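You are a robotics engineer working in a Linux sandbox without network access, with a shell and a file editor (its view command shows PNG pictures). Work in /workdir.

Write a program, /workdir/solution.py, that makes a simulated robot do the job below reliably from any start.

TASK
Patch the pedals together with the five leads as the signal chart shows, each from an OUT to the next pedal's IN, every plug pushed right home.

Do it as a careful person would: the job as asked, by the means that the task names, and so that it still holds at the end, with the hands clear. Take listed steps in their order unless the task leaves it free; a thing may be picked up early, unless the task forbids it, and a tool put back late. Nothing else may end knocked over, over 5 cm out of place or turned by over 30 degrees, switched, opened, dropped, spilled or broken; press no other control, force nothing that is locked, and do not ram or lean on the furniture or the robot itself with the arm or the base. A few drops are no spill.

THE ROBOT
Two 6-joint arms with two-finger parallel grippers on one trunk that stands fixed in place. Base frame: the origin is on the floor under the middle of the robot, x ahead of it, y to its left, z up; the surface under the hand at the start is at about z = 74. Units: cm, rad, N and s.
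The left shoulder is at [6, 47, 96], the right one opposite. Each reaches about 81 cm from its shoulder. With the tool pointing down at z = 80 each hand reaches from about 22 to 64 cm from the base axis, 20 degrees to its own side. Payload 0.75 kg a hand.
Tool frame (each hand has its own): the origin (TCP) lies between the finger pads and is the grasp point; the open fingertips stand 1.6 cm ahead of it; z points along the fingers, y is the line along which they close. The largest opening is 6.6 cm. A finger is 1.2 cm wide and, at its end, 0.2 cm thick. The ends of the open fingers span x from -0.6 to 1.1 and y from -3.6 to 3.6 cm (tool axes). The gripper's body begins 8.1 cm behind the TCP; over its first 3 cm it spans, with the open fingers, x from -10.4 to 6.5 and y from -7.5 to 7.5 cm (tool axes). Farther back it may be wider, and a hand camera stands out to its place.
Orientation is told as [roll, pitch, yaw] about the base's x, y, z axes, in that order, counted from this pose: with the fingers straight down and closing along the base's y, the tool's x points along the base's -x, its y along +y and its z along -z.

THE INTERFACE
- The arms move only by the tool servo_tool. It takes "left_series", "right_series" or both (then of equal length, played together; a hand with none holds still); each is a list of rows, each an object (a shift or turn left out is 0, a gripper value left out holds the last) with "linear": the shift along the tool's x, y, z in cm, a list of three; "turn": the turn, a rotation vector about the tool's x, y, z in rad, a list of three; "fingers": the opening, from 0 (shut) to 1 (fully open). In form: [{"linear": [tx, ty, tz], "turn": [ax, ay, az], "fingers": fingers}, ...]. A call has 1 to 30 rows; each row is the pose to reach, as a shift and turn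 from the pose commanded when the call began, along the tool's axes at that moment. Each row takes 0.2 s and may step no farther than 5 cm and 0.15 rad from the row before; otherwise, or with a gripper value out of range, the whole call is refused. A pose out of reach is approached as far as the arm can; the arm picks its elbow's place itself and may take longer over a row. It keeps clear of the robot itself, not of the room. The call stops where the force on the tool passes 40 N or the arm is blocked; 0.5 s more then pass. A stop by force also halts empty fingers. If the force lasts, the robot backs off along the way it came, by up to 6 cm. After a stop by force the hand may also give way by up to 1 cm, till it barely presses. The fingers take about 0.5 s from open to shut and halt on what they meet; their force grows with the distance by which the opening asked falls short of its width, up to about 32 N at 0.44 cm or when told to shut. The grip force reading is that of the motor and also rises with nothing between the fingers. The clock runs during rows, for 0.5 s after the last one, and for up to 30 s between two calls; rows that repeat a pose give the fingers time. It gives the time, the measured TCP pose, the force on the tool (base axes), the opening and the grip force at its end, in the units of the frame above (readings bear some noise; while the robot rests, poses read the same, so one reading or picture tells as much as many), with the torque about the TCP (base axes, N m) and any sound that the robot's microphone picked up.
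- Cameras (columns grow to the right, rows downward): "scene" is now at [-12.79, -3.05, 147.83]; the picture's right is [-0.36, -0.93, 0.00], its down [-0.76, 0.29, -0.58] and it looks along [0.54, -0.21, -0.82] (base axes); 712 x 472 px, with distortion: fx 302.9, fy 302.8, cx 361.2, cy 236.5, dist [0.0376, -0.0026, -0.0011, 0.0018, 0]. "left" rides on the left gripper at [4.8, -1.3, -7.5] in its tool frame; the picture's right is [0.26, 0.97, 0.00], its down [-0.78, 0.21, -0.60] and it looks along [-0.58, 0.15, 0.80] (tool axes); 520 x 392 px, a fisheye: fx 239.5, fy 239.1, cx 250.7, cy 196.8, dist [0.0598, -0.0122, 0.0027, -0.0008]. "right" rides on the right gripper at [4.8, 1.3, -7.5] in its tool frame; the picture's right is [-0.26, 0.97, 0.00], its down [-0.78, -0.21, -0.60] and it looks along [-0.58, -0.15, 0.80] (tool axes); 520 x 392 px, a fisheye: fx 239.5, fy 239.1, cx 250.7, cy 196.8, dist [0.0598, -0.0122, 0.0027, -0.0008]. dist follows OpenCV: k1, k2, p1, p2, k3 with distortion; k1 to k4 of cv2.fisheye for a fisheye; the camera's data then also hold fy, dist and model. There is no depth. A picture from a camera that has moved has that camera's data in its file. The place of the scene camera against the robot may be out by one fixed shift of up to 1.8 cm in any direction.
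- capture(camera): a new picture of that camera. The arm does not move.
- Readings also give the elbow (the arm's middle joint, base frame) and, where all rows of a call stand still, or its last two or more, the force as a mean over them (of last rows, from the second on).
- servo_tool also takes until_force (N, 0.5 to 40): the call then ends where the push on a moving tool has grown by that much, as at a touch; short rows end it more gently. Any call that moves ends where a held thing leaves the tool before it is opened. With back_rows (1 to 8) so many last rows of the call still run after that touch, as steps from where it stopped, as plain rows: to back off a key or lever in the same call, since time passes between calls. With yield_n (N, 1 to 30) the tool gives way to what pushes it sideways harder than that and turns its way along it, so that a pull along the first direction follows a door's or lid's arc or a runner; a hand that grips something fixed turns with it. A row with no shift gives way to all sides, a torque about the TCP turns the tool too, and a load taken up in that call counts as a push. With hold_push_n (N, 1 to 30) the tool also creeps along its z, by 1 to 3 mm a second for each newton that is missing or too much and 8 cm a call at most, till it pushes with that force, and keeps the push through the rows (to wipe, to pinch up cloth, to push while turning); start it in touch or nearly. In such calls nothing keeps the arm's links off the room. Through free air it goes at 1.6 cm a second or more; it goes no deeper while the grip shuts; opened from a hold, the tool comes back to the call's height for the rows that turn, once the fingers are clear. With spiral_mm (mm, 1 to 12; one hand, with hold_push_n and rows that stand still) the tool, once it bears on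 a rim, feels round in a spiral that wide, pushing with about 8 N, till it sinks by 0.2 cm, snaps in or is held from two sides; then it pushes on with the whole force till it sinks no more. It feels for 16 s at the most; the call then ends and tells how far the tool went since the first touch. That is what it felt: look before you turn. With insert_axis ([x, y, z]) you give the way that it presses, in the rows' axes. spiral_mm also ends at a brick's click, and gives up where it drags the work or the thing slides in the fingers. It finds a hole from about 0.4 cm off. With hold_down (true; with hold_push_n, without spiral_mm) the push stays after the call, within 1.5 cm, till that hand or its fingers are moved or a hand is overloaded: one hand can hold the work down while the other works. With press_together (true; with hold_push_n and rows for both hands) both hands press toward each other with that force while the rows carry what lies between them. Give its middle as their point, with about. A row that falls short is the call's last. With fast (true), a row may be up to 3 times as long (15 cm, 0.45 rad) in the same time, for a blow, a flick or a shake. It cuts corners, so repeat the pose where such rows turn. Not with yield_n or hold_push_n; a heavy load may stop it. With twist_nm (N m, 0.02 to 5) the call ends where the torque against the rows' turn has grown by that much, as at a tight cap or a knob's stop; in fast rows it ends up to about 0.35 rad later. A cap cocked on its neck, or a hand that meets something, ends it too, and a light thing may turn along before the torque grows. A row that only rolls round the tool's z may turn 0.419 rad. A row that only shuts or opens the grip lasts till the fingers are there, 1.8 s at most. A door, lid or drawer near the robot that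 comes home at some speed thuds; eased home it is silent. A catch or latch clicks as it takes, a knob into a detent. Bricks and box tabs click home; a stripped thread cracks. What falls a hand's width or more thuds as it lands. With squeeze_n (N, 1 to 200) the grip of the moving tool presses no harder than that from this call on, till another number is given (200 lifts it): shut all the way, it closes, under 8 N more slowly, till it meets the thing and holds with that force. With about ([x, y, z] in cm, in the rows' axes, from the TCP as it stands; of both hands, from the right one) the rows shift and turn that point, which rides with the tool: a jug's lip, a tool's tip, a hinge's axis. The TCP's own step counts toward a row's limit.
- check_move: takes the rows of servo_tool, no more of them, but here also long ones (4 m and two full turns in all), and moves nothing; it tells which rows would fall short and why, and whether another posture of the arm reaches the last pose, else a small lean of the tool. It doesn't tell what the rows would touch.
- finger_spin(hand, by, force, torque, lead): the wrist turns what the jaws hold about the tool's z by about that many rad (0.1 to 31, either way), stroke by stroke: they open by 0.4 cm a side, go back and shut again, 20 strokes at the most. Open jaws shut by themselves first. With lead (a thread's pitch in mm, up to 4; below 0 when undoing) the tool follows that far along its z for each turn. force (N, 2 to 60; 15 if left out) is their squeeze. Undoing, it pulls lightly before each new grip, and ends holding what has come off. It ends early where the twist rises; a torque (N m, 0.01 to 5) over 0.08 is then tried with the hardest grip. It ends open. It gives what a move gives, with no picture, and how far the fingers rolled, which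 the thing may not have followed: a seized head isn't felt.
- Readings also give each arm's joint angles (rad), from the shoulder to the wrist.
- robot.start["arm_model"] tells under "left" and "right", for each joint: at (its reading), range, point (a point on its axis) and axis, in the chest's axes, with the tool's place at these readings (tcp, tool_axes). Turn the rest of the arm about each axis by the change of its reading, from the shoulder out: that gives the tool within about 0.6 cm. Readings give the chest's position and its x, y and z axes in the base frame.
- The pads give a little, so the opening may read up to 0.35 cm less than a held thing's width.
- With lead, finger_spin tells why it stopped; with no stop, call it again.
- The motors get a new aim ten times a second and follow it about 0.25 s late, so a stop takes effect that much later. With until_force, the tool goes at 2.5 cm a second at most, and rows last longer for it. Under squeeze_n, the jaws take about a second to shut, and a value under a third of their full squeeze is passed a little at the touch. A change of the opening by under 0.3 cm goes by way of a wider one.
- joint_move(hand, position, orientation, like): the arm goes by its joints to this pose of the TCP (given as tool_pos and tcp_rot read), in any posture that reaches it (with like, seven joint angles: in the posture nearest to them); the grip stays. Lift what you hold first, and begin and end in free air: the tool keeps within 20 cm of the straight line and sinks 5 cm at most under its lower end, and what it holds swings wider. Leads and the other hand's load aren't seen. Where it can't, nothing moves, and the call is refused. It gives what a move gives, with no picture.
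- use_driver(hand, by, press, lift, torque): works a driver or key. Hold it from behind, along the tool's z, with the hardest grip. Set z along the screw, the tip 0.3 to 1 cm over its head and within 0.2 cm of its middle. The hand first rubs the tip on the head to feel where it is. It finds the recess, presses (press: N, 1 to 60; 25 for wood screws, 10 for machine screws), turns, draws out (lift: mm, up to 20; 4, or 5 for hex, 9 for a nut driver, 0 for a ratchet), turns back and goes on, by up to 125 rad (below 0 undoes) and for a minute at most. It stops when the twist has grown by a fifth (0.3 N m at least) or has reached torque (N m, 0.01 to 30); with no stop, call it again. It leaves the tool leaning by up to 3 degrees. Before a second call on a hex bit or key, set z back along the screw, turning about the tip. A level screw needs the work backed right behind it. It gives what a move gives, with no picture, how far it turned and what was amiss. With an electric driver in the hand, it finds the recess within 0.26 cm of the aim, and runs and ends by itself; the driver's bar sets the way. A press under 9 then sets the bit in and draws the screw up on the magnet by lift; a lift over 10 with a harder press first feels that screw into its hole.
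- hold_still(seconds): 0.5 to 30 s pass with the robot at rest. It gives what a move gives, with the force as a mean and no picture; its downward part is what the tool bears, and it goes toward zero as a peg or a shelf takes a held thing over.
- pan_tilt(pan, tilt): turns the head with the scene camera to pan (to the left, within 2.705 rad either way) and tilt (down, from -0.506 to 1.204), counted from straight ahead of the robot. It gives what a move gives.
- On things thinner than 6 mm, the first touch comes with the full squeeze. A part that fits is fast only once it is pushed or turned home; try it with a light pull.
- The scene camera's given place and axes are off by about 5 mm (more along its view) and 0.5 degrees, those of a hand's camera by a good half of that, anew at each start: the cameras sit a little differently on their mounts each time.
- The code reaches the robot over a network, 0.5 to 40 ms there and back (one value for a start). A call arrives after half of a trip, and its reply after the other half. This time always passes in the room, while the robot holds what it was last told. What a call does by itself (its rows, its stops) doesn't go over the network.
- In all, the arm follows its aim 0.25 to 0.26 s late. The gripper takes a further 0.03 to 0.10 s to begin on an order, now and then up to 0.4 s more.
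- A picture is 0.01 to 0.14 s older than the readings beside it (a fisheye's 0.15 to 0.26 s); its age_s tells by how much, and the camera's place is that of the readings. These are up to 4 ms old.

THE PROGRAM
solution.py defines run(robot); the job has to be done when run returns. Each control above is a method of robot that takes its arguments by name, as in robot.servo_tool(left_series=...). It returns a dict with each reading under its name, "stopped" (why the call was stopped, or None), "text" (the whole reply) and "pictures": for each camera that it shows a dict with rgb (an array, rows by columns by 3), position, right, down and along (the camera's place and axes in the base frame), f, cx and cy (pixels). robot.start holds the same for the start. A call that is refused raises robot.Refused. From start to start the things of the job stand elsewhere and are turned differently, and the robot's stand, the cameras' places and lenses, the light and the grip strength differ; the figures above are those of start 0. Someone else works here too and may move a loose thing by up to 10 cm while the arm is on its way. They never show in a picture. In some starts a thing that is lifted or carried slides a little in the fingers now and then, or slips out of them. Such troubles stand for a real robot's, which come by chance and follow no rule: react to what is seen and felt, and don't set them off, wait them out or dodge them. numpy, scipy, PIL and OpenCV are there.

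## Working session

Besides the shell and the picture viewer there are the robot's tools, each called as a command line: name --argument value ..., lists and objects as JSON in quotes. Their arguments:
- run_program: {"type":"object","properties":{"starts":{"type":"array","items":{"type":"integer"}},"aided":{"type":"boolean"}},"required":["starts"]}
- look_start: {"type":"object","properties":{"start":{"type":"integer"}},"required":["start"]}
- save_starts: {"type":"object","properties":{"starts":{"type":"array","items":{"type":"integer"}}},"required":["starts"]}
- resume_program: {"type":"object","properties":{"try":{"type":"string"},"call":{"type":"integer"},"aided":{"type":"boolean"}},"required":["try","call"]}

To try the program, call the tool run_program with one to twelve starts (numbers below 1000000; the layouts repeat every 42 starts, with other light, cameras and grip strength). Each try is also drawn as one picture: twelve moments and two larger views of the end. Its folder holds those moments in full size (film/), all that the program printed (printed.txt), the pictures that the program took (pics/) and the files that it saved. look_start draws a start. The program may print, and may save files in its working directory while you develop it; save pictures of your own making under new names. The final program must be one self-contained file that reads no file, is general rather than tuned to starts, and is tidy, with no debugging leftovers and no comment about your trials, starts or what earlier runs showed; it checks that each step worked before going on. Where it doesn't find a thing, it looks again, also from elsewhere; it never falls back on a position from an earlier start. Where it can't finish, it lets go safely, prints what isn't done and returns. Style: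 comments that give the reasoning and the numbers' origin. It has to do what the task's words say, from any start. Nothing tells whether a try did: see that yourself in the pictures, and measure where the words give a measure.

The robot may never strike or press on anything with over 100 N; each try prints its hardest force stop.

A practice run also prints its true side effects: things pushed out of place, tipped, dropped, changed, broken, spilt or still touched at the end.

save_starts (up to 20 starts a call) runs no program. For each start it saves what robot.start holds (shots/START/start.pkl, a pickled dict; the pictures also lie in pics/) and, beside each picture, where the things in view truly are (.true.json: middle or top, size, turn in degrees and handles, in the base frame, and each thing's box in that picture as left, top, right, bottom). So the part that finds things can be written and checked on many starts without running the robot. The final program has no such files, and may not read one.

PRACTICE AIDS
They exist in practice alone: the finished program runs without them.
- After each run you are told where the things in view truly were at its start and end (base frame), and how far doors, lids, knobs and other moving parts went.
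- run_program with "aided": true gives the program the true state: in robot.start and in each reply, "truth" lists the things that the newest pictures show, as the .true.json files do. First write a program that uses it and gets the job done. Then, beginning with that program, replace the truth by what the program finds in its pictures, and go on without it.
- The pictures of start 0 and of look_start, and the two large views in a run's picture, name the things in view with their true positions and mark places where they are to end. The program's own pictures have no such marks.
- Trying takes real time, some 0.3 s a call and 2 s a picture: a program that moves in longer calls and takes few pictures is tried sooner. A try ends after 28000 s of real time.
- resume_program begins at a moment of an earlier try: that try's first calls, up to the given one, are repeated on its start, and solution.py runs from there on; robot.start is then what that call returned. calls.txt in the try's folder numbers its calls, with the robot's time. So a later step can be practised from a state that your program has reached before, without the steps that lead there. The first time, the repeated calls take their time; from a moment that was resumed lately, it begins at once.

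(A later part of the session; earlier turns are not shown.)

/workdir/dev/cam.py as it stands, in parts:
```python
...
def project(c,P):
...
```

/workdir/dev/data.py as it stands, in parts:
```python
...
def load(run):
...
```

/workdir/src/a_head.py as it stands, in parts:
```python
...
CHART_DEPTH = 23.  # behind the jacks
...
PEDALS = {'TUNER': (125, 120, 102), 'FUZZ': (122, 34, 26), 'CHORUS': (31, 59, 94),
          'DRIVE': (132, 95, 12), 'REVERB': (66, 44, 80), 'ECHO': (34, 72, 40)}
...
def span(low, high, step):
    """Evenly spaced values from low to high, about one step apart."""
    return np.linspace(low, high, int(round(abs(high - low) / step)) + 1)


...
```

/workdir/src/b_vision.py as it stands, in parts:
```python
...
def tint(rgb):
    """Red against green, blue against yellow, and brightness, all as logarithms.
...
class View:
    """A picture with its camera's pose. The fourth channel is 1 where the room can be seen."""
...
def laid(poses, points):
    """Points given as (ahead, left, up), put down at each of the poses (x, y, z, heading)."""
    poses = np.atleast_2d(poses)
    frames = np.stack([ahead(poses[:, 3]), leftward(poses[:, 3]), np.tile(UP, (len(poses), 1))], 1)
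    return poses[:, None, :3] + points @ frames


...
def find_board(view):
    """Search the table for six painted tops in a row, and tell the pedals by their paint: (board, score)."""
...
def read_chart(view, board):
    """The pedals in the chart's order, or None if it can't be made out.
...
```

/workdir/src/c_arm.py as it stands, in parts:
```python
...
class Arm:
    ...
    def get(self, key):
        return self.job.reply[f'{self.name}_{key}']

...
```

```bash
cd /workdir && sed -n 330,757p src/e_job.py
```

```text
    @staticmethod
    def shut_on(arm, lead, least, most):
        arm.fingers(0)
        if not least < arm.get('opening') < most:
            raise Trouble(f"the fingers shut to {arm.get('opening')} cm on the {lead} plug")

    def take_hold(self, arm, lead, pose, pitch):
        """Shut the fingers on the barrel between them, and see where along it they hold."""
        self.shut_on(arm, lead, .9, 1.38)  # it is 1.3 thick, less what the pads give
        place, axes = arm.pose()
        axis = np.cross(axes[:, 1], UP)  # the pads have squared the plug
        pose = np.r_[pose[:3], np.arctan2(axis[1], axis[0])]
        pose[:3] -= leftward(pose[3]) * ((pose[:3] - place) @ axes[:, 1]) / (leftward(pose[3]) @ axes[:, 1])
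        view = self.look(arm)
        change, score = match_bent(only_lead(view, lead, behind(pose)), pose, [plug_template(view.eye, pose, lead, .1)],
                                   grid(span(-.8, .8, .2), [0], [0], [0]), (.1, .06, .015, 0))
        say('  held', arm.get('opening'), change, round(score, 2), truth(lead + ' plug'))  #D
        if not self.convincing(score, .45):
            raise Trouble(f'what the fingers hold does not look like the {lead} plug')
        pose[:3] += change[0] * ahead(pose[3]) + change[1] * leftward(pose[3])
        self.grip = Grip(arm, lead, pose, pitch, view)

    def slip_in(self, arm, place, axes, opening):
        """Stand over a place. Shut fingers slip past any cable that hangs there, and push it aside as they open."""
        arm.play([arm.command] * 3, .1)
        arm.go(place + 1.7 * UP, axes, via=[(place + 6 * UP, axes)], speed=2)
        arm.fingers(opening)

    def touch_down(self, arm, place, axes):
        """Lower the fingertips till they meet the table; returns by how much that was higher than usual.

        Up to 0.35 is the calibration's own scatter. A cable under them adds 0.46, and a plug 1.3.
        """
        usual = min(arm.touches, default=.4)
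        for height in np.r_[1, np.arange(usual + .4, -1, -.3)]:
            arm.go(place + height * UP, axes, speed=.4, free=False)
            # The table is felt as the hand staying behind. Where it is not expected, a small lag may be friction.
            lag = arm.pose()[0][2] - place[2] - height
            if lag > (.17 if arm.touches and height + lag < usual + .2 else .45):
                break
        arm.relax()
        height = arm.pose()[0][2] - place[2]
        say('  touch %.2f usual %.2f' % (height, usual))  #D
        if height > usual + .9:
            raise Trouble('something kept the fingers from the table')
        arm.touches.append(height)
        return height - usual

    def pick(self, arm, lead, pose, pitch, roll):
        """Grip a plug that lies on the table. Returns whether the grip is true enough to plug it in with."""
        def over(height, along, opening=3.):
            axes = attitude(pitch, pose[3], roll)
            return grip_place(pose, axes, opening, along) + height * UP, axes

        def find(*search):
            view = self.look(arm)
            self.hide_fixtures(view)
            return view, *match_plug(only_lead(view, lead, behind(pose)), lead, pose, *search)

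        failed = self.missed(lead, pose)
        self.misses.append((lead, pose, None))
        place, axes = over(7.5, GRIP)
        if arm.strain(*over(0, GRIP), 54) >= OUT_OF_REACH:
            raise Trouble(f'the {lead} plug lies out of reach')
        arm.go(place, axes, via=[(np.r_[place[:2], 90], axes)], speed=4, opening=3)
        view, pose, score = find(2.4, .3, .3, .12)
        say('  hover', pose, round(score, 2))  #D
        if not self.convincing(score, .58) or lead == 'white' and rival_score(view, pose) > score:
            raise Trouble(f'the {lead} plug is not where it seemed to be')
        self.misses[-1] = lead, pose, np.nan
        # If the fingers can't get at the barrel, or keep failing there, another part serves to move the plug.
        handle = GRIP
        if self.crowding(*over(0, GRIP)) > BLOCKED or len(failed) - failed.count(None) in (3, 5):
            handle = min((CABLE, SHAFT), key=lambda along: self.crowding(*over(0, along)))
            say('DRAW OUT', handle, self.crowding(*over(0, GRIP)), self.crowding(*over(0, handle)))  #D
            if self.crowding(*over(0, handle)) > BLOCKED:
                raise Trouble(f'the fingers cannot get at the {lead} plug')
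        self.slip_in(arm, *over(0, handle), 3)
        for _ in range(3):
            aimed = pose
            view, pose, score = find(1.2 if handle == GRIP else 2.4, .15, .25, .1)
            if not self.convincing(score, .52):
                raise Trouble(f'the {lead} plug moved as the fingers came near')
            if np.abs((body(pose) - body(aimed)) @ leftward(pose[3])[:2]).max() < .5:
                break
            say('  LOW AGAIN', pose - aimed)  #D
            arm.go(*over(1.9, handle), speed=.8)
        along, opening = free_grip(view, pose, failed) if handle == GRIP else (handle, 2.5)
        say('  low', pose, round(score, 2), 'grip', along, opening)  #D
        self.misses[-1] = lead, pose, along
        arm.go(*over(1.5, along, opening), opening=opening, speed=.5)
        raised = self.touch_down(arm, *over(0, along, opening))
        if handle == GRIP:
            self.take_hold(arm, lead, pose, pitch)
        else:
            self.shut_on(arm, lead, .12, .7)  # the cable is 0.46 thick and the shaft 0.64, less what the pads give
            self.grip = Grip(arm, lead, pose, pitch, view)
        self.misses.pop()
        # Squarely on the barrel the opening reads 1.15 or more. It is less where the plug lay up on a cable.
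        return handle == GRIP and raised < .35 and self.grip.width > 1.09 - .02 * self.setbacks

    def carry(self, *move, **options):
        self.grip.arm.go(*move, **options)
        if not self.grip.holds():
            raise Trouble(f'the {self.grip.lead} plug slipped out of the fingers')

    def way_out(self, height):
        """Poses that bring the held plug from where it is to this height, in front of the board."""
        (place, axes), via = self.grip.arm.pose(), []
        for length in (4.5, 2.5):  # backward first, so that the shaft comes out from under any cable across it
            back = place + .7 * UP - length * (axes @ self.grip.axis)
            if self.crowding(back, axes) <= self.crowding(place, axes):
                via, place = [(place + .7 * UP, axes), (back, axes)], back
                break
        via.append((np.r_[place[:2], max(height, place[2])], axes))
        beyond = self.board.local(place)[0] + 8
        return via + [(via[-1][0] - beyond * ahead(self.board.pose[3]), axes)] * int(beyond > 0)

    def hoist(self, jack, side):
        """Draw the held lead up out of the others till it hangs free, and let it down on one side of its jack."""
        grip, arm = self.grip, self.grip.arm

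        def over(pose, height):
            raised = np.r_[pose[:2], height, pose[3]]
            leans = {roll: grip.tool_for(raised, -arm.side * roll) for roll in span(0, .9, .15)}
            return leans[min(leans, key=lambda roll: arm.strain(*leans[roll], 54) + 5 * roll ** 2)]

        via, top = self.way_out(83), TABLE_Z + LEAD_LENGTH
        start = np.r_[via[-1][0], grip.pose()[3]]
        self.carry(*over(start, top), via=via + [over(start, 92), over(start, 102)], speed=2)
        self.overview()  #D
        # The tail hangs 10 behind the held plug, and has to come down well clear of the platform.
        forward = np.clip(PLATFORM[1, 0] + 20 - self.board.plug(jack, -8, 16 * side)[0], 0, 7)
        self.carry(*over(self.board.plug(jack, forward - 8, 16 * side), top), speed=2)
        self.overview()  #D
        # It lands on its tip. Drawn toward the jack then, it lies down pointing away from its cable.
        down = [over(self.board.plug(jack, forward * share - 8, aside * side), height)
                for share, aside, height in ((1, 15, top - 2), (.8, 8, top - 8), (.4, 6, 94), (0, 6, 85))]
        self.carry(*down[-1], via=down[:-1], speed=2)
        self.overview()  #D

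    def lay_down(self, jack):
        """Lay the held plug on a free spot of the table, toward its jack, to be gripped afresh."""
        grip, board, now = self.grip, self.board, self.grip.pose()
        others = [(outline(poses), 3.5) for lead, poses in self.plugs.items() if lead != grip.lead]
        others += [(outline([board.plug(end) for end in link]), 4) for link in self.links
                   if all(end in self.seated for end in link)]
        tied = [board.offset(end) for end, lead in self.seated.items() if lead == grip.lead]
        spots = []
        for depth, left in grid(span(-16, -8, 2), board.local(now[:3])[1] + span(-18, 18, 1.5)):
            pose = np.r_[laid(board.pose, np.array([[depth, left, 0]]))[0, 0, :2], TABLE_Z + PLUG_RADIUS, board.pose[3]]
            cost = .003 * (left - board.offset(jack)) ** 2 + .003 * np.sum((pose[:2] - now[:2]) ** 2)
            for end in tied:
                pose[3] += splay(left - end)
                cost += .3 * max(abs(abs(left - end) - 11) - 3, 0) ** 2
            spots.append((cost + sum(hindrance(points, pose, room) for points, room in others), pose))
        spots.sort(key=lambda spot: spot[0])
        leans = [(self.lean_at_plug(grip.arm, pose, grip.pitch), cost, pose) for cost, pose in spots[:40]]
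        (_, roll), _, pose = min(leans, key=lambda lean: lean[0][0] + lean[1])
        place, axes = grip.tool_for(pose, roll)
        say('LAY DOWN', grip.lead, pose)  #D
        self.carry(place + 1.2 * UP, axes, via=self.way_out(83) + [(np.r_[place[:2], 83], axes)], speed=2)
        grip.arm.go(place + .2 * UP, axes, speed=.5, free=False)

    def let_go(self, arm):
        arm.fingers(2.5)
        self.grip = None

    @contextlib.contextmanager
    def handling(self, arm, jack):
        """Steps with a plug in hand that end by letting go. If one fails, a free plug is laid down first."""
        try:
            yield
        except (Trouble, self.robot.Refused):
            if self.grip and self.grip.holds() and jack not in self.seated:
                self.lay_down(jack)
            raise
        finally:
            self.let_go(arm)

    # ------------------------------------------------------------ plugging in

    def look_past(self):
        """A picture by the hand that holds a plug, with that plug masked, after seeing how it sits by now."""
        grip = self.grip
        view, pose = self.look(grip.arm), grip.pose()
        stayed, slid = (match_bent(view, pose, grip.looks, starts, (.1, .04, 0, .03)) for starts in
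                        (np.zeros(4), grid(span(-1.6, 1.6, .2), [0], [0], span(-.3, .3, .1))))
        # A ring behind the plug can pass for its tip, so a slide has to fit clearly better to be believed.
        (slide, _, _, nod), score = slid if slid[1] > stayed[1] + .08 + .03 * self.setbacks else stayed
        say('  in hand %.2f nod %.2f score %.2f' % (slide, nod, score), 'SLID' * bool(abs(slide) > .17 or abs(nod) > .045))  #D
        if not self.convincing(score, .35) or abs(slide) > .8 or abs(nod) > .25:
            raise Trouble(f'the {grip.lead} plug has slid in the fingers')
        for corners in plug_corners(pose):
            view.hide(corners)
        if abs(slide) > .17 or abs(nod) > .045:  # more than the match is out by
            tilt = nod * UP @ grip.arm.pose()[1]
            grip.middle = grip.middle + slide * grip.axis - GRIP * tilt
            grip.axis = (grip.axis + tilt) / np.hypot(1, nod)
        return view

    def before(self, jack, roll, gap, left=0., up=0.):
        """The tool's pose with the held plug's tip this far from a jack, and so much to its left and above it."""
        return self.grip.tool_for(self.board.plug(jack, -gap, left, up), roll)

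    def tip_depth(self, jack):
        return (self.grip.pose()[:3] - self.board.jack(jack)) @ ahead(self.board.pose[3]) + TIP

    def push(self, jack, roll, left=0., up=0.):
        """Push along the jack's axis, harder by steps while the plug stalls; returns the depth reached.

        The jack's spring gives at about 10 N and the loose board at little more, so no more is used than it takes.
        """
        grip, arm, way = self.grip, self.grip.arm, ahead(self.board.pose[3])
        force, depth, snapped = 0., self.tip_depth(jack), False
        limit = max(HOME_DEPTH + .45, depth + 1)  # with no snap by then, it is the board that moves
        for _ in range(30):
            step = .15 if snapped else .4 if force or depth < .6 else .6
            place, axes = self.before(jack, roll, -depth - step, left, up)
            reply = arm.press(place, axes, way, force, axes @ grip.tip)
            gain = self.tip_depth(jack) - depth
            depth += gain
            say('  push %.0f depth %.2f' % (force, depth), 'off', self.board.local(arm.pose()[0] - place + self.board.pose[:3])[1:], 'rot', np.degrees(turn_of(arm.pose()[1] @ axes.T)).round(1), np.round(arm.get('force')), 'TRUE', true_miss(grip.lead, self.board.offset(jack)))  #D
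            if snapped:
                break
            snapped = 'snap' in reply['text']  # one more step then presses it right home
            if snapped:
                self.snapped.add(jack)
            if not grip.holds():
                break
            # The joints' friction alone reads up to 30 N, so a stop on force is no reason to give up.
            stalled = gain < .15
            if not snapped and (depth > limit or stalled and force >= (4 if depth < 1 else 18)):
                break
            force += 2 * (stalled and not snapped)
        arm.relax()
        return depth

    def pull(self, jack, roll):
        """Draw the held plug out of its jack, harder by steps while it stalls."""
        grip, way, force, depth = self.grip, -ahead(self.board.pose[3]), 0., self.tip_depth(jack)
        while depth > .5 and force <= 18 and grip.holds():
            place, axes = self.before(jack, roll, .4 - depth)
            grip.arm.press(place, axes, way, force, axes @ grip.tip)
            gain = depth - self.tip_depth(jack)
            depth -= gain
            say('  pull %.0f depth %.2f' % (force, self.tip_depth(jack)), np.round(grip.arm.get('force')), 'TRUE', true_miss(grip.lead, self.board.offset(jack)))  #D
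            force = 0. if gain > .6 else force + 2 * (gain < .15)  # past the spring it jumps ahead of the step
        grip.arm.relax()
        if depth > .5 or force > 6:  # by then the plug runs freely, unless it is the board that moves
            raise Trouble(f'the {grip.lead} plug does not come out of {self.board.name(jack)}')
        del self.seated[jack]
        grip.arm.go(*self.before(jack, roll, 1), speed=.4, free=False)

    def insert(self, jack, roll):
        """Take the held plug to its jack, find that from above and close by, and push it in."""
        arm = self.grip.arm
        self.snapped.discard(jack)
        # Lined up, the ring is half behind a finger; it shows between the two from a little aside.
        aside = .8 * (arm.mount[0] + arm.camera_shift)[1]
        via, inward = self.way_out(self.before(jack, roll, 4, 0, 4.5)[0][2]), -np.sign(self.board.offset(jack))
        expected, places = self.board, [self.board.jack(jack)]
        for gap, left, up in ((4, 0, 4.5), (5, 2.5, 3.5), (8, 6, 4.5)):
            self.carry(*self.before(jack, roll, gap, aside + left * inward, up), via=via, speed=2)
            if self.sight_board(self.look_past(), jack, 2.5):
                # A jack far from where it was expected may be a false match, so it has to show there twice.
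                if min(np.linalg.norm(self.board.jack(jack) - place) for place in places) < 1:
                    break
                places.append(self.board.jack(jack))
            self.board, via = expected, []
        else:
            raise Trouble('the jacks are no longer where they were')
        via = [self.before(jack, roll, 4.5, aside, up) for up in (3, 0)]
        # The jack takes a plug that is 0.2 off. The picture tells the height least well, so that is varied first.
        for left, up in ((0, 0), (0, .25), (0, -.25), (.25, 0), (-.25, 0)):
            self.carry(*self.before(jack, roll, 3.5, aside), via=via, speed=1.2)
            # If a hanging cable keeps hiding the ring, its neighbours have to do.
            if jack not in self.sight_board(self.look_past(), jack, .8) and self.setbacks < 2:
                raise Trouble(f'{self.board.name(jack)} does not show ahead of the {self.grip.lead} plug')
            for gap in (2, 1.1, .5):
                self.carry(*self.before(jack, roll, gap, left, up), speed=.6)
            say('  aim', left, up, self.board.local(self.grip.pose()[:3] + TIP * ahead(self.grip.pose()[3])) - (0, self.board.offset(jack), 0), 'TRUE', true_miss(self.grip.lead, self.board.offset(jack)))  #D
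            if self.push(jack, roll, left, up) > 1.2:  # on the rim, the arm and the pads give by less than this
                return
            say('RIM')  #D
            via = [self.before(jack, roll, 2, left, up), self.before(jack, roll, 4.5, aside)]
        self.carry(*via[-1], via=via[:1], speed=1.2)
        raise Trouble(f'the {self.grip.lead} plug does not find {self.board.name(jack)}')

    def depth_of(self, arm, jack, roll):
        """How deep a plug sits in its jack, as seen from above. A jack that shows empty is noted as such."""
        lead, axes = self.seated[jack], attitude(.3, self.board.pose[3], roll)
        for back, up in ((1.5, 7), (4, 8), (-1, 9)):
            place = grip_place(self.board.plug(jack, HOME_DEPTH - back), axes) + up * UP
            now, now_axes = arm.pose()
            arm.go(place, axes, via=[(now + max(place[2] - 2 - now[2], 0) * UP, now_axes)], speed=2.5)
            view = self.look(arm)
            if self.sight_board(view, jack, 1.5):
                points, tints = plug_template(view.eye, self.board.plug(jack), lead, .1)
                outside = points[:, 0] < .1
                change, score = match_bent(view, self.board.plug(jack), [(points[outside], tints[outside])],
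                                           grid(span(-2.6, .4, .2), [0], [0], [0]), (.1, .05, .02, 0))
                say('  seat', jack, change, round(score, 2), 'TRUE', true_miss(lead, self.board.offset(jack)))  #D
                if self.convincing(score, .5) and abs(change[1]) < .5:
                    return HOME_DEPTH + change[0]
                if jack in find_jacks(view, self.board, .5):
                    del self.seated[jack]
                    break
        raise Trouble(f'the {lead} plug is not to be seen in {self.board.name(jack)}')

    def grip_seated(self, arm, jack, depth, pitch, roll):
        """Grip a plug in its jack, a little farther back than usual since its depth is only seen, not felt."""
        pose = self.board.plug(jack, depth)
        axes = attitude(pitch, pose[3], roll)
        place = grip_place(pose, axes, along=GRIP - .5)
        arm.go(place, axes, via=[(place + 5 * UP, axes)], speed=1.2, opening=2.5)
        self.take_hold(arm, self.seated[jack], pose, pitch)

    def make_sure(self, jack):
        """See that a plug sits right home; if it stands out or has not snapped, grip it there and push again."""
        _, arm, pitch, roll = self.choose((self.lean_at_jack, jack))
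        self.make_way_for(arm)
        lead, pushes = self.seated[jack], 0
        for _ in range(5):
            depth, snapped = self.depth_of(arm, jack, roll), jack in self.snapped
            # The picture tells the depth to 0.1. Without the snap it has to leave no doubt, even after another push.
            if snapped and depth > HOME_DEPTH - .15 or pushes and depth > HOME_DEPTH:
                return
            say('NOT HOME', jack, depth)  #D
            # A grip that misses is tried again after a new look.
            with contextlib.suppress(Trouble), self.handling(arm, jack):
                self.grip_seated(arm, jack, depth, pitch, roll)
                if snapped or pushes < 2:
                    self.push(jack, roll)
                    pushes += 1
                else:  # a cable may be caught on its shaft, and is shed when the plug is taken up afresh
                    self.pull(jack, roll)
                    self.lay_down(jack)
            if jack not in self.seated:
                break
        raise Trouble(f'the {lead} plug does not go home in {self.board.name(jack)}')

    def plug_in(self, lead, pose, jack, hoist_to=0):
        """Put a loose plug into a jack. One that is awkward to reach is only moved to a better place."""
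        cost, arm, pitch, first_roll, roll = self.choose((self.lean_at_plug, pose), (self.lean_at_jack, jack))
        easier = self.choose((self.lean_at_plug, pose)) if cost > 7 else None
        moving = easier is not None and easier[0] + self.choose((self.lean_at_jack, jack))[0] < cost - 5
        if moving:
            _, arm, pitch, first_roll = easier
        with self.handling(arm, jack):
            if not self.pick(arm, lead, pose, pitch, first_roll) or moving:
                raise Trouble(f'the {lead} plug lay awkwardly')
            if hoist_to:
                self.hoist(jack, hoist_to)
            self.insert(jack, roll)
        self.seated[jack] = lead
        self.make_sure(jack)
        self.setbacks = 0
        say('RESULT', lead, jack)  #D

    def start_over(self, jack, other):
        """Pull a lead's one seated plug and hoist the lead, which draws its other plug out into the open."""
        _, arm, pitch, roll = self.choose((self.lean_at_jack, jack))
        self.make_way_for(arm)
        say('START OVER', jack)  #D
        with self.handling(arm, jack):
            self.grip_seated(arm, jack, self.depth_of(arm, jack, roll), pitch, roll)
            self.pull(jack, roll)
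            self.setbacks = 0
            self.hoist(jack, np.sign(self.board.offset(other) - self.board.offset(jack)))
            self.lay_down(jack)

    def step(self):
        """Put in the second plug of a lead that is half done, or else begin another lead."""
        self.survey()
        for link in self.links:
            for jack, other in (link, link[::-1]):
                if jack not in self.seated and other in self.seated:
                    lead = self.seated[other]
                    if self.setbacks >= 5 and self.setbacks % 2:  # by turns with more tries at the loose plug
                        return self.start_over(other, jack)
                    if lead not in self.plugs:
                        self.search([lead], (self.board.offset(jack) + self.board.offset(other)) / 2)
                    return self.plug_in(lead, self.plugs[lead][0], jack)
        if not self.plugs:
            self.search([lead for lead in LEADS if lead not in self.seated.values()], 0)
        for lead, poses in self.plugs.items():
            if len(poses) == 1:
                self.find_partner(lead)
        done = [link for link in self.links if link[0] in self.seated]
        self.plug_in(*plan(self.board, self.links, done, self.plugs, self.find_crossings(), self.tangled,
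                           lambda lead, pose: 2 * len(self.missed(lead, pose))))

    def inspect(self):
        """Look at every plug once more, since later work may have pulled at its lead."""
        self.find_board_again()
        for jack in sorted(self.seated):
            self.make_sure(jack)
        self.park()

    def work(self):
        """Go on from whatever the cameras show after each trouble, until done or plainly getting nowhere."""
        troubles = []
        while len(troubles) < 30 and self.setbacks < 12:
            try:
                if not self.ready:
                    self.prepare()
                elif len(self.seated) < 2 * len(self.links):
                    self.step()
                else:
                    self.inspect()
                    print('All five leads are patched, and every plug was seen right home.')
                    print(len(troubles), 'troubles')  #D
                    return
            except (Trouble, self.robot.Refused) as trouble:
                troubles.append(trouble)
                self.setbacks += 1
                say('TROUBLE', trouble)  #D
        for arm in self.arms:
            with contextlib.suppress(Trouble, self.robot.Refused):
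                self.let_go(arm)
                self.park(arm)
        empty = ', '.join(self.board.name(jack) for link in self.links for jack in link if jack not in self.seated)
        print(f"Not done: {troubles[-1]}. Jacks without their plug: {empty or ('none' if self.links else 'all')}.")


def run(robot):
    Job(robot).work()
```

```bash
cd /workdir && cat dev/lib.py dev/scenes.py dev/scenes2.py dev/t_survey.py dev/t_surv2.py dev/mksurv.py; ls *.pkl dev/*.pkl /tmp/*.pkl 2>/dev/null; df -h . | tail -1
cat > dev/t_cast.py <<'E'
import sys,json,glob,numpy as np,cv2
G={}
exec(''.join(l for f in sorted(glob.glob('/workdir/src/*.py')) for l in open(f) if not l.rstrip().endswith('#D')),G)
globals().update({k:v for k,v in G.items() if not k.startswith('__')})
np.set_printoptions(precision=2,suppress=True,linewidth=200)
def pic(p):
    d=json.load(open(p[:-4]+'.json'));d['rgb']=cv2.imread(p)[...,::-1].copy();return d
if __name__=='__main__':
    for n in (5,7,9,11):
        v=View(pic('runs/038_start445/pics/%03d_scene.png'%n))
        b,s=find_board(v)
        print(n,b.pose,b.pedals,round(s,2),read_chart(v,b))
    v=View(pic('runs/038_start445/pics/005_scene.png'))
    print('paper',np.median(v.image[112:124,395:450,:3],(0,1)),'expected',tint(PEDALS['TUNER']))
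E
python3 dev/t_cast.py
```

```text
import glob,sys,pickle,json,time
sys.path.insert(0,'/workdir/dev')
for f in sorted(glob.glob('/workdir/src/*.py')): exec(compile(open(f).read(),f,'exec'))
from mont import mont
from data import load
np.set_printoptions(linewidth=220,suppress=True,precision=2)
def true_board(T):
    pb=next((x for x in T if x['name']=='pedalboard'),None)
    if pb is None: return None
    a=np.radians(pb['yaw']+90);c=np.array(pb['centre'])-6*ahead(a);return np.r_[c[:2],78.6,a]
def true_plugs(T,lead): return [np.r_[x['centre'],np.radians(x['yaw']+90)] for x in T if x['name']==lead+' plug']
def shot(s,c):
    st=pickle.load(open(f'/workdir/shots/{s}/start.pkl','rb'))
    return st['pictures'][c],json.load(open(glob.glob(f'/workdir/shots/{s}/pics/*{c}.true.json')[0]))['things'],st
say=lambda *a:None
class FakeJob:pass
def unpack(o):
    for p in (o.get('pictures') or {}).values():
        if 'png' in p: p['rgb']=cv2.imdecode(p.pop('png'),1)
    return o
def to_frame(tb,b,q):
    "true pose -> frame in which the board stands at b"
    l=Board(tb,None).local(q[:3]);return np.r_[laid(b,l[None])[0,0],q[3]-tb[3]+b[3]]
def replay(run,i):
    "a Job with calibrated arms as at call i"
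    L=pickle.load(open(f'/workdir/runs/{run}/log.pkl','rb'))
    class R: start=unpack(L[0][2])
    J=Job(R)
    import re
    for l in open(f'/workdir/runs/{run}/say.txt'):
        if ' calibrated ' in l and int(l.split()[0])<=i:
            a=J.arms[0 if 'left' in l else 1];v=[np.array(x.split(),float) for x in re.findall(r'\[(.*?)\]',l)]
            a.joint_error,a.base_error,a.camera_shift=np.radians(v[0]),v[1],v[2]
    J.reply=next(o for n,k,o in L[i::-1] if 'left_tool_pos' in o)
    return J,L
def noted(L,i):
    o=unpack(L[i][2]);p=list(o['pictures'].values())[0];v=View(p);n=o['notes'][0];v.eye,v.axes=n['eye'],n['axes']
    if 'mask' in n: v.image[...,3]=np.unpackbits(n['mask']).reshape(v.image.shape[:2])
    return v,n
def strip(run,idx,out='tmp/a.png',cols=3,scale=.9,crop=None):
    L=pickle.load(open(f'/workdir/runs/{run}/log.pkl','rb'));ims=[];lab=[]
    for i in idx:
        if L[i][0]!='capture': continue
        v,n=noted(L,i);im=v.lens['rgb'][...,::-1].copy()
        if n['tag']=='scene': im=cv2.resize(im[180:311,270:444],(520,392),interpolation=cv2.INTER_CUBIC)
        ims.append(im);lab.append(f"{i} {n['tag']}")
    mont(ims,out,cols,scale,crop,labels=lab)
def multi(sel,out='tmp/a.png',cols=4,scale=.75,only=None):
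    ims=[];lab=[]
    for run,idx in sel:
        L=pickle.load(open(f'/workdir/runs/{run}/log.pkl','rb'))
        for i in idx:
            if i>=len(L) or L[i][0]!='capture' or 'notes' not in L[i][2]: continue
            if only and not L[i][2]['notes'][0]['tag'].startswith(only): continue
            v,n=noted(L,i);im=v.lens['rgb'][...,::-1].copy()
            if n['tag']=='scene': im=cv2.resize(im[170:334,240:458],(520,392),interpolation=cv2.INTER_CUBIC)
            ims.append(im);lab.append(f"{run[9:]}:{i} {n['tag']}")
    mont(ims,out,cols,scale,None,labels=lab)
# top-down rectified scene pictures of a run: python3 dev/scenes.py run [first last]
exec(open('/workdir/dev/lib.py').read())
run=sys.argv[1];a=int(sys.argv[2]) if len(sys.argv)>2 else 0;b=int(sys.argv[3]) if len(sys.argv)>3 else 10**6
L=pickle.load(open(f'/workdir/runs/{run}/log.pkl','rb'));ims=[];lab=[]
for i,(n,k,o) in enumerate(L):
    if n=='capture' and k['camera']=='scene' and a<=i<=b:
        v,_=noted(L,i)
        x,y=np.meshgrid(span(58,14,.16),span(42,-42,.16),indexing='ij')
        px=v.project(np.dstack([x,y,np.full(x.shape,75.5)])).astype(np.float32)
        im=cv2.remap(v.lens['rgb'][...,::-1].copy(),px,None,cv2.INTER_CUBIC)
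        ims.append(np.clip(im*1.25,0,255).astype(np.uint8));lab.append(str(i))
mont(ims[-15:] if len(sys.argv)<3 else ims[:15],'tmp/a.png',3,1,None,labels=lab[-15:] if len(sys.argv)<3 else lab[:15])
# rows of scene pictures: python3 dev/scenes2.py first run run ...
exec(open('/workdir/dev/lib.py').read())
a=int(sys.argv[1]);rows=[]
for run in sys.argv[2:]:
    L=pickle.load(open(f'/workdir/runs/{run}/log.pkl','rb'));ims=[];lab=[]
    for i,(n,k,o) in enumerate(L):
        if n=='capture' and k['camera']=='scene' and i>=a:
            v,_=noted(L,i)
            if not ims: yc=np.mean([x['centre'][1] for x in o['truth'] if x['name'] in (('red plug','yellow plug') if run[-2:] in('75',) else ('white plug','green plug') if run[-2:]=='48' else ('blue plug','white plug'))])
            x,y=np.meshgrid(span(54,16,.17),span(yc+15,yc-27,.17),indexing='ij')
            px=v.project(np.dstack([x,y,np.full(x.shape,75.5)])).astype(np.float32)
            im=cv2.remap(v.lens['rgb'][...,::-1].copy(),px,None,cv2.INTER_CUBIC)
            im=np.clip(im*(100/np.median(im[...,2])),0,255).astype(np.uint8);cv2.putText(im,f'{run[9:]} {i}',(3,12),0,.4,(0,255,255),1);ims.append(im)
    ims=(ims[:1]+ims[-6:-3]+ims[-3:-2]+ims[-1:]+[0*ims[0]]*6)[:6];rows.append(np.hstack(ims))
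cv2.imwrite('tmp/a.png',np.vstack(rows))
# full survey pipeline on all logged head views
exec(open('/workdir/dev/setlib.py').read())
cv2.setNumThreads(1);half=int(sys.argv[1]);n=0;t0=time.time()
for k,s in enumerate(S):
    if s['kind']!='scene' or k%2!=half or s['run'][5:8] not in sys.argv[2:]: continue
    v=vw(s);J=Job.__new__(Job);J.board=Board(s['board'],list(PEDALS));J.plugs={};J.misses=[];J.setbacks=0
    J.seated={j:l for l in LEADS for p in s['plugs'][l] for j in range(12) if p[2]>78 and np.linalg.norm(J.board.plug(j)[:2]-p[:2])<1.5}
    if len(J.seated)==10: continue
    got=[];say=lambda *a:got.append(a[1:]);x,y=s['board'][:2];n+=1
    J.loose_plugs(v,(17,y-56),(x+14,y+56));bad=[]
    for l in LEADS:
        for p in lying(s,l):
            if not any(g[0]==l and np.linalg.norm(g[1][:2]-p[:2])<1.5 for g in got): bad.append('MISS %s %s'%(l,p[:2].round()))
    for l,p,sc in got:
        if not any(np.linalg.norm(q[:2]-p[:2])<1.5 for q in lying(s,l)): bad.append('FALSE %s %s %.2f'%(l,p[[0,1,3]].round(1),sc))
    if bad: print(s['run'][5:],s['i'],'half:',[l for l in LEADS if list(J.seated.values()).count(l)==1],*bad,flush=True)
print(n,'views',(time.time()-t0)/n)
exec(open('/workdir/dev/lib.py').read())
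S=pickle.load(open('tmp/surv0.pkl','rb'))+pickle.load(open('tmp/surv1.pkl','rb'))
rows=[]
for s in S:
    B=Board(s['board'],None)
    for lead,c in s['cands'].items():
        T=s['true'][lead]
        for q in T:
            m=[(sc,p) for p,sc in c if np.linalg.norm(p[:2]-q[:2])<1.3]
            sc=max([x[0] for x in m],default=0)
            rev=max([sc_ for p,sc_ in c if 2<np.linalg.norm(p[:2]-q[:2])<4.5],default=0)
            l=B.local(q[:3])
            rows.append(('T',s['run'],s['i'],lead,sc,l[0],l[1],q[0],rev))
        for p,sc in c:
            if not any(np.linalg.norm(p[:2]-q[:2])<1.3 for q in T):
                l=B.local(p[:3]);cab=B.local(p[:3]-7*ahead(p[3]))
                rows.append(('F',s['run'],s['i'],lead,sc,l[0],l[1],p[0],cab[0]))
T=[r for r in rows if r[0]=='T'];F=[r for r in rows if r[0]=='F']
print(len(T),'true;',sum(r[4]<.6 for r in T),'below .6')
seen=set()
for r in T:
    key=(r[1],r[3],round(r[5]/2),round(r[6]/2))
    if r[4]<.62 and key not in seen: seen.add(key);print(*r[:4],'sc %.2f depth %.1f left %.1f x %.1f rev %.2f'%r[4:])
print('false, not white')
for b in (.45,.5,.52,.55,.6): print(b,sum(r[4]>b and r[3]!='white' for r in F),sum(r[4]>b and r[3]=='white' for r in F), 'near',sum(r[4]>b and r[3]!='white' and r[5]>-6 for r in F),sum(r[4]>b and r[3]=='white' and r[5]>-6 for r in F))
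for r in F:
    key=(r[1],r[3],round(r[5]/2),round(r[6]/2))
    if r[4]>.52 and r[3]!='white' and key not in seen: seen.add(key);print(*r[:4],'sc %.2f depth %.1f left %.1f x %.1f cable %.1f'%r[4:])
exec(open('/workdir/dev/lib.py').read())
import re
cv2.setNumThreads(1);half=int(sys.argv[1]);out=[]
for k,run in enumerate(sorted(sum((glob.glob(f'runs/{r}_*') for r in sys.argv[2:]),[]))):
    if k%2!=half: continue
    L=pickle.load(open(run+'/log.pkl','rb'));first=None;seated={};last=None
    for l in open(run+'/say.txt'):
        w=l.split()
        if len(w)>3 and w[1]=='RESULT': seated[int(w[3])]=w[2]
        if len(w)>2 and w[1]=='board' and len(seated)<10:
            i=int(w[0]);v,n=noted(L,i)
            if first is None: first=next(o['notes'][0]['board'] for nme,k_,o in L if 'notes' in o and 'board' in o['notes'][0]);continue
            if i==last: continue
            last=i
            bp=first+np.array(re.search(r'\[(.*?)\]',l).group(1).split(),float)
            bp=next((o['notes'][0]['board'] for nme,k_,o in L[i:] if 'notes' in o and 'board' in o['notes'][0]),bp)
            tb=next((true_board(o['truth']) for _,_,o in L[i::-1] if o.get('truth') and true_board(o['truth']) is not None))
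            T=L[i][2]['truth']
            J=Job.__new__(Job);J.board=Board(bp,list(PEDALS));J.seated=dict(seated);J.hide_fixtures(v);x,y=bp[:2]
            true={lead:[to_frame(tb,bp,q) for q in true_plugs(T,lead) if q[2]<77.5] for lead in LEADS}
            cands={lead:find_plugs(v,lead,(17,y-56),(x+14,y+56)) for lead in LEADS if list(seated.values()).count(lead)<2}
            out.append(dict(run=run[5:],i=i,board=bp,seated=dict(seated),true=true,cands=cands))
pickle.dump(out,open(f'tmp/surv{half}.pkl','wb'));print(len(out))
/dev/vda        252G  5.9G   76G   8% /
5 [49.18 -2.79 78.5   0.04] ['TUNER', 'FUZZ', 'CHORUS', 'DRIVE', 'REVERB', 'ECHO'] 0.76 None
7 [50.02 -2.83 77.8   0.04] ['TUNER', 'FUZZ', 'CHORUS', 'DRIVE', 'REVERB', 'ECHO'] 0.76 None
9 [49.14 -3.12 78.5   0.04] ['TUNER', 'FUZZ', 'CHORUS', 'DRIVE', 'REVERB', 'ECHO'] 0.76 None
11 [49.56 -2.6  78.    0.04] ['TUNER', 'FUZZ', 'CHORUS', 'DRIVE', 'REVERB', 'ECHO'] 0.75 None
paper [ 0.29 -0.39  2.75] expected [ 0.04 -0.17  2.89]
```

```bash
cd /workdir && cat > dev/t_cast2.py <<'E'
exec(open('dev/t_cast.py').read().split("if __name__")[0])
import pickle,os
cv2.setNumThreads(1)
half=int(sys.argv[1]);out=[];seen_starts=set()
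runs=[]
for r in sorted(glob.glob('runs/*_start*'))[::-1]:
    try: s=int(r.split('start')[1])
    except ValueError: continue
    if s in seen_starts: continue
    P=[p for p in sorted(glob.glob(r+'/pics/*_scene.png'))[1:4] if abs(json.load(open(p[:-4]+'.json'))['along'][1])<.03]
    if not P or int(os.path.basename(P[0])[:3])>9: continue
    seen_starts.add(s);runs.append((s,P[0]))
for s,p in runs[half::2]:
    v=View(pic(p));b,sc=find_board(v);ch=read_chart(v,b)
    out.append(dict(start=s,path=p,pose=b.pose,pedals=b.pedals,score=sc,chain=ch))
pickle.dump(out,open(f'tmp/charts{half}.pkl','wb'));print(len(out))
E
time (OMP_NUM_THREADS=1 python3 dev/t_cast2.py 0 & OMP_NUM_THREADS=1 python3 dev/t_cast2.py 1; wait)
cat > dev/t_cast3.py <<'E'
exec(open('dev/t_cast.py').read().split("if __name__")[0])
import pickle,collections
S=pickle.load(open('tmp/charts0.pkl','rb'))+pickle.load(open('tmp/charts1.pkl','rb'))
by=collections.defaultdict(set)
for s in S: by[s['start']%42].add((tuple(s['pedals']),tuple(s['chain'] or ())))
print(len(S),len(by),{k:v for k,v in by.items() if len(v)>1})
print('board scores',np.percentile([s['score'] for s in S],[0,5,50,100]))
ims=[];done=set()
for s in sorted(S,key=lambda s:s['start']%42):
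    if s['start']%42 in done: continue
    done.add(s['start']%42)
    v=View(pic(s['path']));h,a=np.meshgrid(span(30,-8,.36),span(38,-38,.36),indexing='ij')
    P=np.dstack([np.full(h.shape,CHART_DEPTH),a,h])
    im=cv2.remap(v.lens['rgb'],v.project(laid(s['pose'],P.reshape(-1,3)).reshape(P.shape)).astype(np.float32),None,cv2.INTER_LINEAR)
    cv2.putText(im,str(s['start']%42),(2,12),0,.45,(255,0,0),1);ims.append(im)
cv2.imwrite('tmp/charts.png',np.vstack([np.hstack(ims[k:k+6]) for k in range(0,42,6)])[...,::-1])
E
python3 dev/t_cast3.py
```

```text
12
12
24 24 {}
board scores [0.73 0.76 0.78 0.8 ]
real	0m4.227s
user	0m7.699s
sys	0m0.563s
Traceback (most recent call last):
  File "/workdir/dev/t_cast3.py", line 16, in <module>
    cv2.imwrite('tmp/charts.png',np.vstack([np.hstack(ims[k:k+6]) for k in range(0,42,6)])[...,::-1])
                                            ~~~~~~~~~^^^^^^^^^^^^
ValueError: need at least one array to concatenate
```

```bash
cd /workdir && for r in $(ls runs | cut -c1-3 | uniq); do d=$(ls -d runs/${r}_* | head -1); echo $r $(ls -d runs/${r}_* | wc -l) $(ls $d | tr '\n' ' ') $(ls $d/pics 2>/dev/null | grep -c png); done; ls runs/036_start420/pics | head; cat dev/setlib.py; ls tmp/*.pkl
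```

```text
002 1 pics 1
005 1 calls.txt film.png log.pkl printed.txt solution.py 0
006 1 calls.txt film.png log.pkl printed.txt solution.py 0
007 4 calls.txt film.png log.pkl printed.txt solution.py 0
008 1 calls.txt film.png log.pkl printed.txt say.txt solution.py 0
009 3 calls.txt film.png log.pkl printed.txt say.txt solution.py 0
010 1 calls.txt film.png log.pkl printed.txt say.txt solution.py 0
011 2 calls.txt film.png log.pkl printed.txt say.txt solution.py 0
012 2 calls.txt film.png log.pkl printed.txt say.txt solution.py 0
013 1 calls.txt film.png log.pkl printed.txt say.txt solution.py 0
014 8 calls.txt film.png log.pkl printed.txt say.txt solution.py 0
015 2 calls.txt film.png log.pkl printed.txt say.txt solution.py 0
016 2 calls.txt film.png log.pkl printed.txt say.txt solution.py 0
017 6 calls.txt film.png log.pkl printed.txt say.txt solution.py 0
018 10 calls.txt film.png log.pkl printed.txt say.txt solution.py 0
019 12 calls.txt film.png log.pkl printed.txt say.txt solution.py 0
020 12 calls.txt film.png printed.txt say.txt solution.py 0
021 12 calls.txt film.png printed.txt say.txt solution.py 0
022 12 calls.txt film.png log.pkl printed.txt say.txt solution.py 0
023 1 calls.txt film.png log.pkl printed.txt say.txt solution.py 0
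024 12 calls.txt film.png printed.txt say.txt solution.py 0
025 12 calls.txt film.png log.pkl printed.txt say.txt solution.py 0
026 10 calls.txt film.png printed.txt say.txt solution.py 0
027 10 calls.txt film.png printed.txt say.txt solution.py 0
028 6 calls.txt film.png printed.txt say.txt solution.py 0
029 4 calls.txt film.png log.pkl printed.txt say.txt solution.py 0
030 8 calls.txt film.png printed.txt say.txt solution.py 0
031 12 calls.txt film.png log.pkl printed.txt say.txt solution.py 0
032 1 calls.txt film.png log.pkl printed.txt say.txt solution.py 0
033 2 calls.txt film.png printed.txt say.txt solution.py 0
034 2 calls.txt film.png printed.txt say.txt solution.py 0
035 12 calls.txt film.png log.pkl printed.txt say.txt solution.py 0
036 12 calls.txt film.png printed.txt solution.py 0
037 12 calls.txt film film.png pics printed.txt solution.py 122
038 12 calls.txt film film.png pics printed.txt solution.py 100
exec(open('/workdir/dev/lib.py').read())
S=pickle.load(open('/workdir/tmp/set.pkl','rb'))
def vw(s):
    e=s['entry'];o={**e[2],'pictures':{c:dict(p) for c,p in e[2]['pictures'].items()}}
    return noted([(e[0],e[1],o)],0)[0]
def prep(s):
    v=vw(s);J=FakeJob();J.board=Board(s["board"],list(PEDALS))
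    J.seated={j:l for l in LEADS for p in s["plugs"][l] for j in range(12) if p[2]>78 and np.linalg.norm(J.board.plug(j)[:2]-p[:2])<1.5}
    Job.hide_fixtures(J,v);return v
def lying(s,l): return [p for p in s['plugs'][l] if p[2]<75.2]
tmp/cal.pkl
tmp/cand0.pkl
tmp/cand1.pkl
tmp/charts0.pkl
tmp/charts1.pkl
tmp/fing.pkl
tmp/fit0.pkl
tmp/fit0_old.pkl
tmp/fit1.pkl
tmp/fit1_old.pkl
tmp/inhand.pkl
tmp/lag.pkl
tmp/res0.pkl
tmp/res1.pkl
tmp/surv0.pkl
tmp/surv1.pklls: cannot access 'runs/036_start420/pics': No such file or directory
```

```bash
cd /workdir && cat > dev/t_cast2.py <<'E'
exec(open('dev/t_cast.py').read().split("if __name__")[0])
import pickle,os
out=[];seen_starts=set()
for r in sorted(glob.glob('runs/*_start*'))[::-1]:
    try: s=int(r.split('start')[1])
    except ValueError: continue
    if s in seen_starts: continue
    p=None
    if os.path.exists(r+'/pics/005_scene.png'): p=pic(r+'/pics/005_scene.png')
    elif os.path.exists(r+'/log.pkl'):
        try: L=pickle.load(open(r+'/log.pkl','rb'))
        except Exception as e: continue
        try:
            for i,(n,k,o) in enumerate(L[:12]):
                if n=='capture' and k.get('camera')=='scene' and L[i-1][0]=='pan_tilt':
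                    p=dict(o['pictures']['scene'])
                    if 'png' in p: p['rgb']=cv2.imdecode(p.pop('png'),1)
                    break
        except Exception: pass
    if p is None: continue
    seen_starts.add(s)
    v=View(p);b,sc=find_board(v);ch=read_chart(v,b)
    out.append(dict(start=s,pic=p,pose=b.pose,pedals=b.pedals,score=sc,chain=ch))
pickle.dump(out,open('tmp/charts.pkl','wb'));print(len(out))
E
time python3 dev/t_cast2.py
cat > dev/t_cast3.py <<'E'
exec(open('dev/t_cast.py').read().split("if __name__")[0])
import pickle,collections
S=pickle.load(open('tmp/charts.pkl','rb'))
by=collections.defaultdict(set)
for s in S: by[s['start']%42].add((tuple(s['pedals']),tuple(s['chain'] or ())))
print(len(S),len(by),{k:v for k,v in by.items() if len(v)>1})
print('board scores',np.percentile([s['score'] for s in S],[0,5,50,100]))
ims=[];done=set()
for s in sorted(S,key=lambda s:s['start']%42):
    if s['start']%42 in done: continue
    done.add(s['start']%42)
    v=View(s['pic']);h,a=np.meshgrid(span(30,-8,.36),span(38,-38,.36),indexing='ij')
    P=np.dstack([np.full(h.shape,CHART_DEPTH),a,h])
    im=cv2.remap(v.lens['rgb'],v.project(laid(s['pose'],P.reshape(-1,3)).reshape(P.shape)).astype(np.float32),None,cv2.INTER_LINEAR)
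    cv2.putText(im,str(s['start']),(2,12),0,.45,(255,0,0),1);ims.append(im)
ims+=[0*ims[0]]*(42-len(ims))
cv2.imwrite('tmp/charts.png',np.vstack([np.hstack(ims[k:k+6]) for k in range(0,42,6)])[...,::-1])
E
python3 dev/t_cast3.py
```

```text
136
136 42 {25: {(('TUNER', 'FUZZ', 'CHORUS', 'DRIVE', 'REVERB', 'ECHO'), ('TUNER', 'CHORUS', 'FUZZ', 'DRIVE', 'ECHO', 'REVERB')), (('TUNER', 'FUZZ', 'CHORUS', 'DRIVE', 'REVERB', 'ECHO'), ())}, 0: {(('TUNER', 'FUZZ', 'CHORUS', 'DRIVE', 'REVERB', 'ECHO'), ('TUNER', 'CHORUS', 'FUZZ', 'DRIVE', 'ECHO', 'REVERB')), (('TUNER', 'FUZZ', 'CHORUS', 'DRIVE', 'REVERB', 'ECHO'), ())}}
board scores [0.73 0.75 0.77 0.81]
real	0m49.055s
user	1m15.535s
sys	0m3.471s
```

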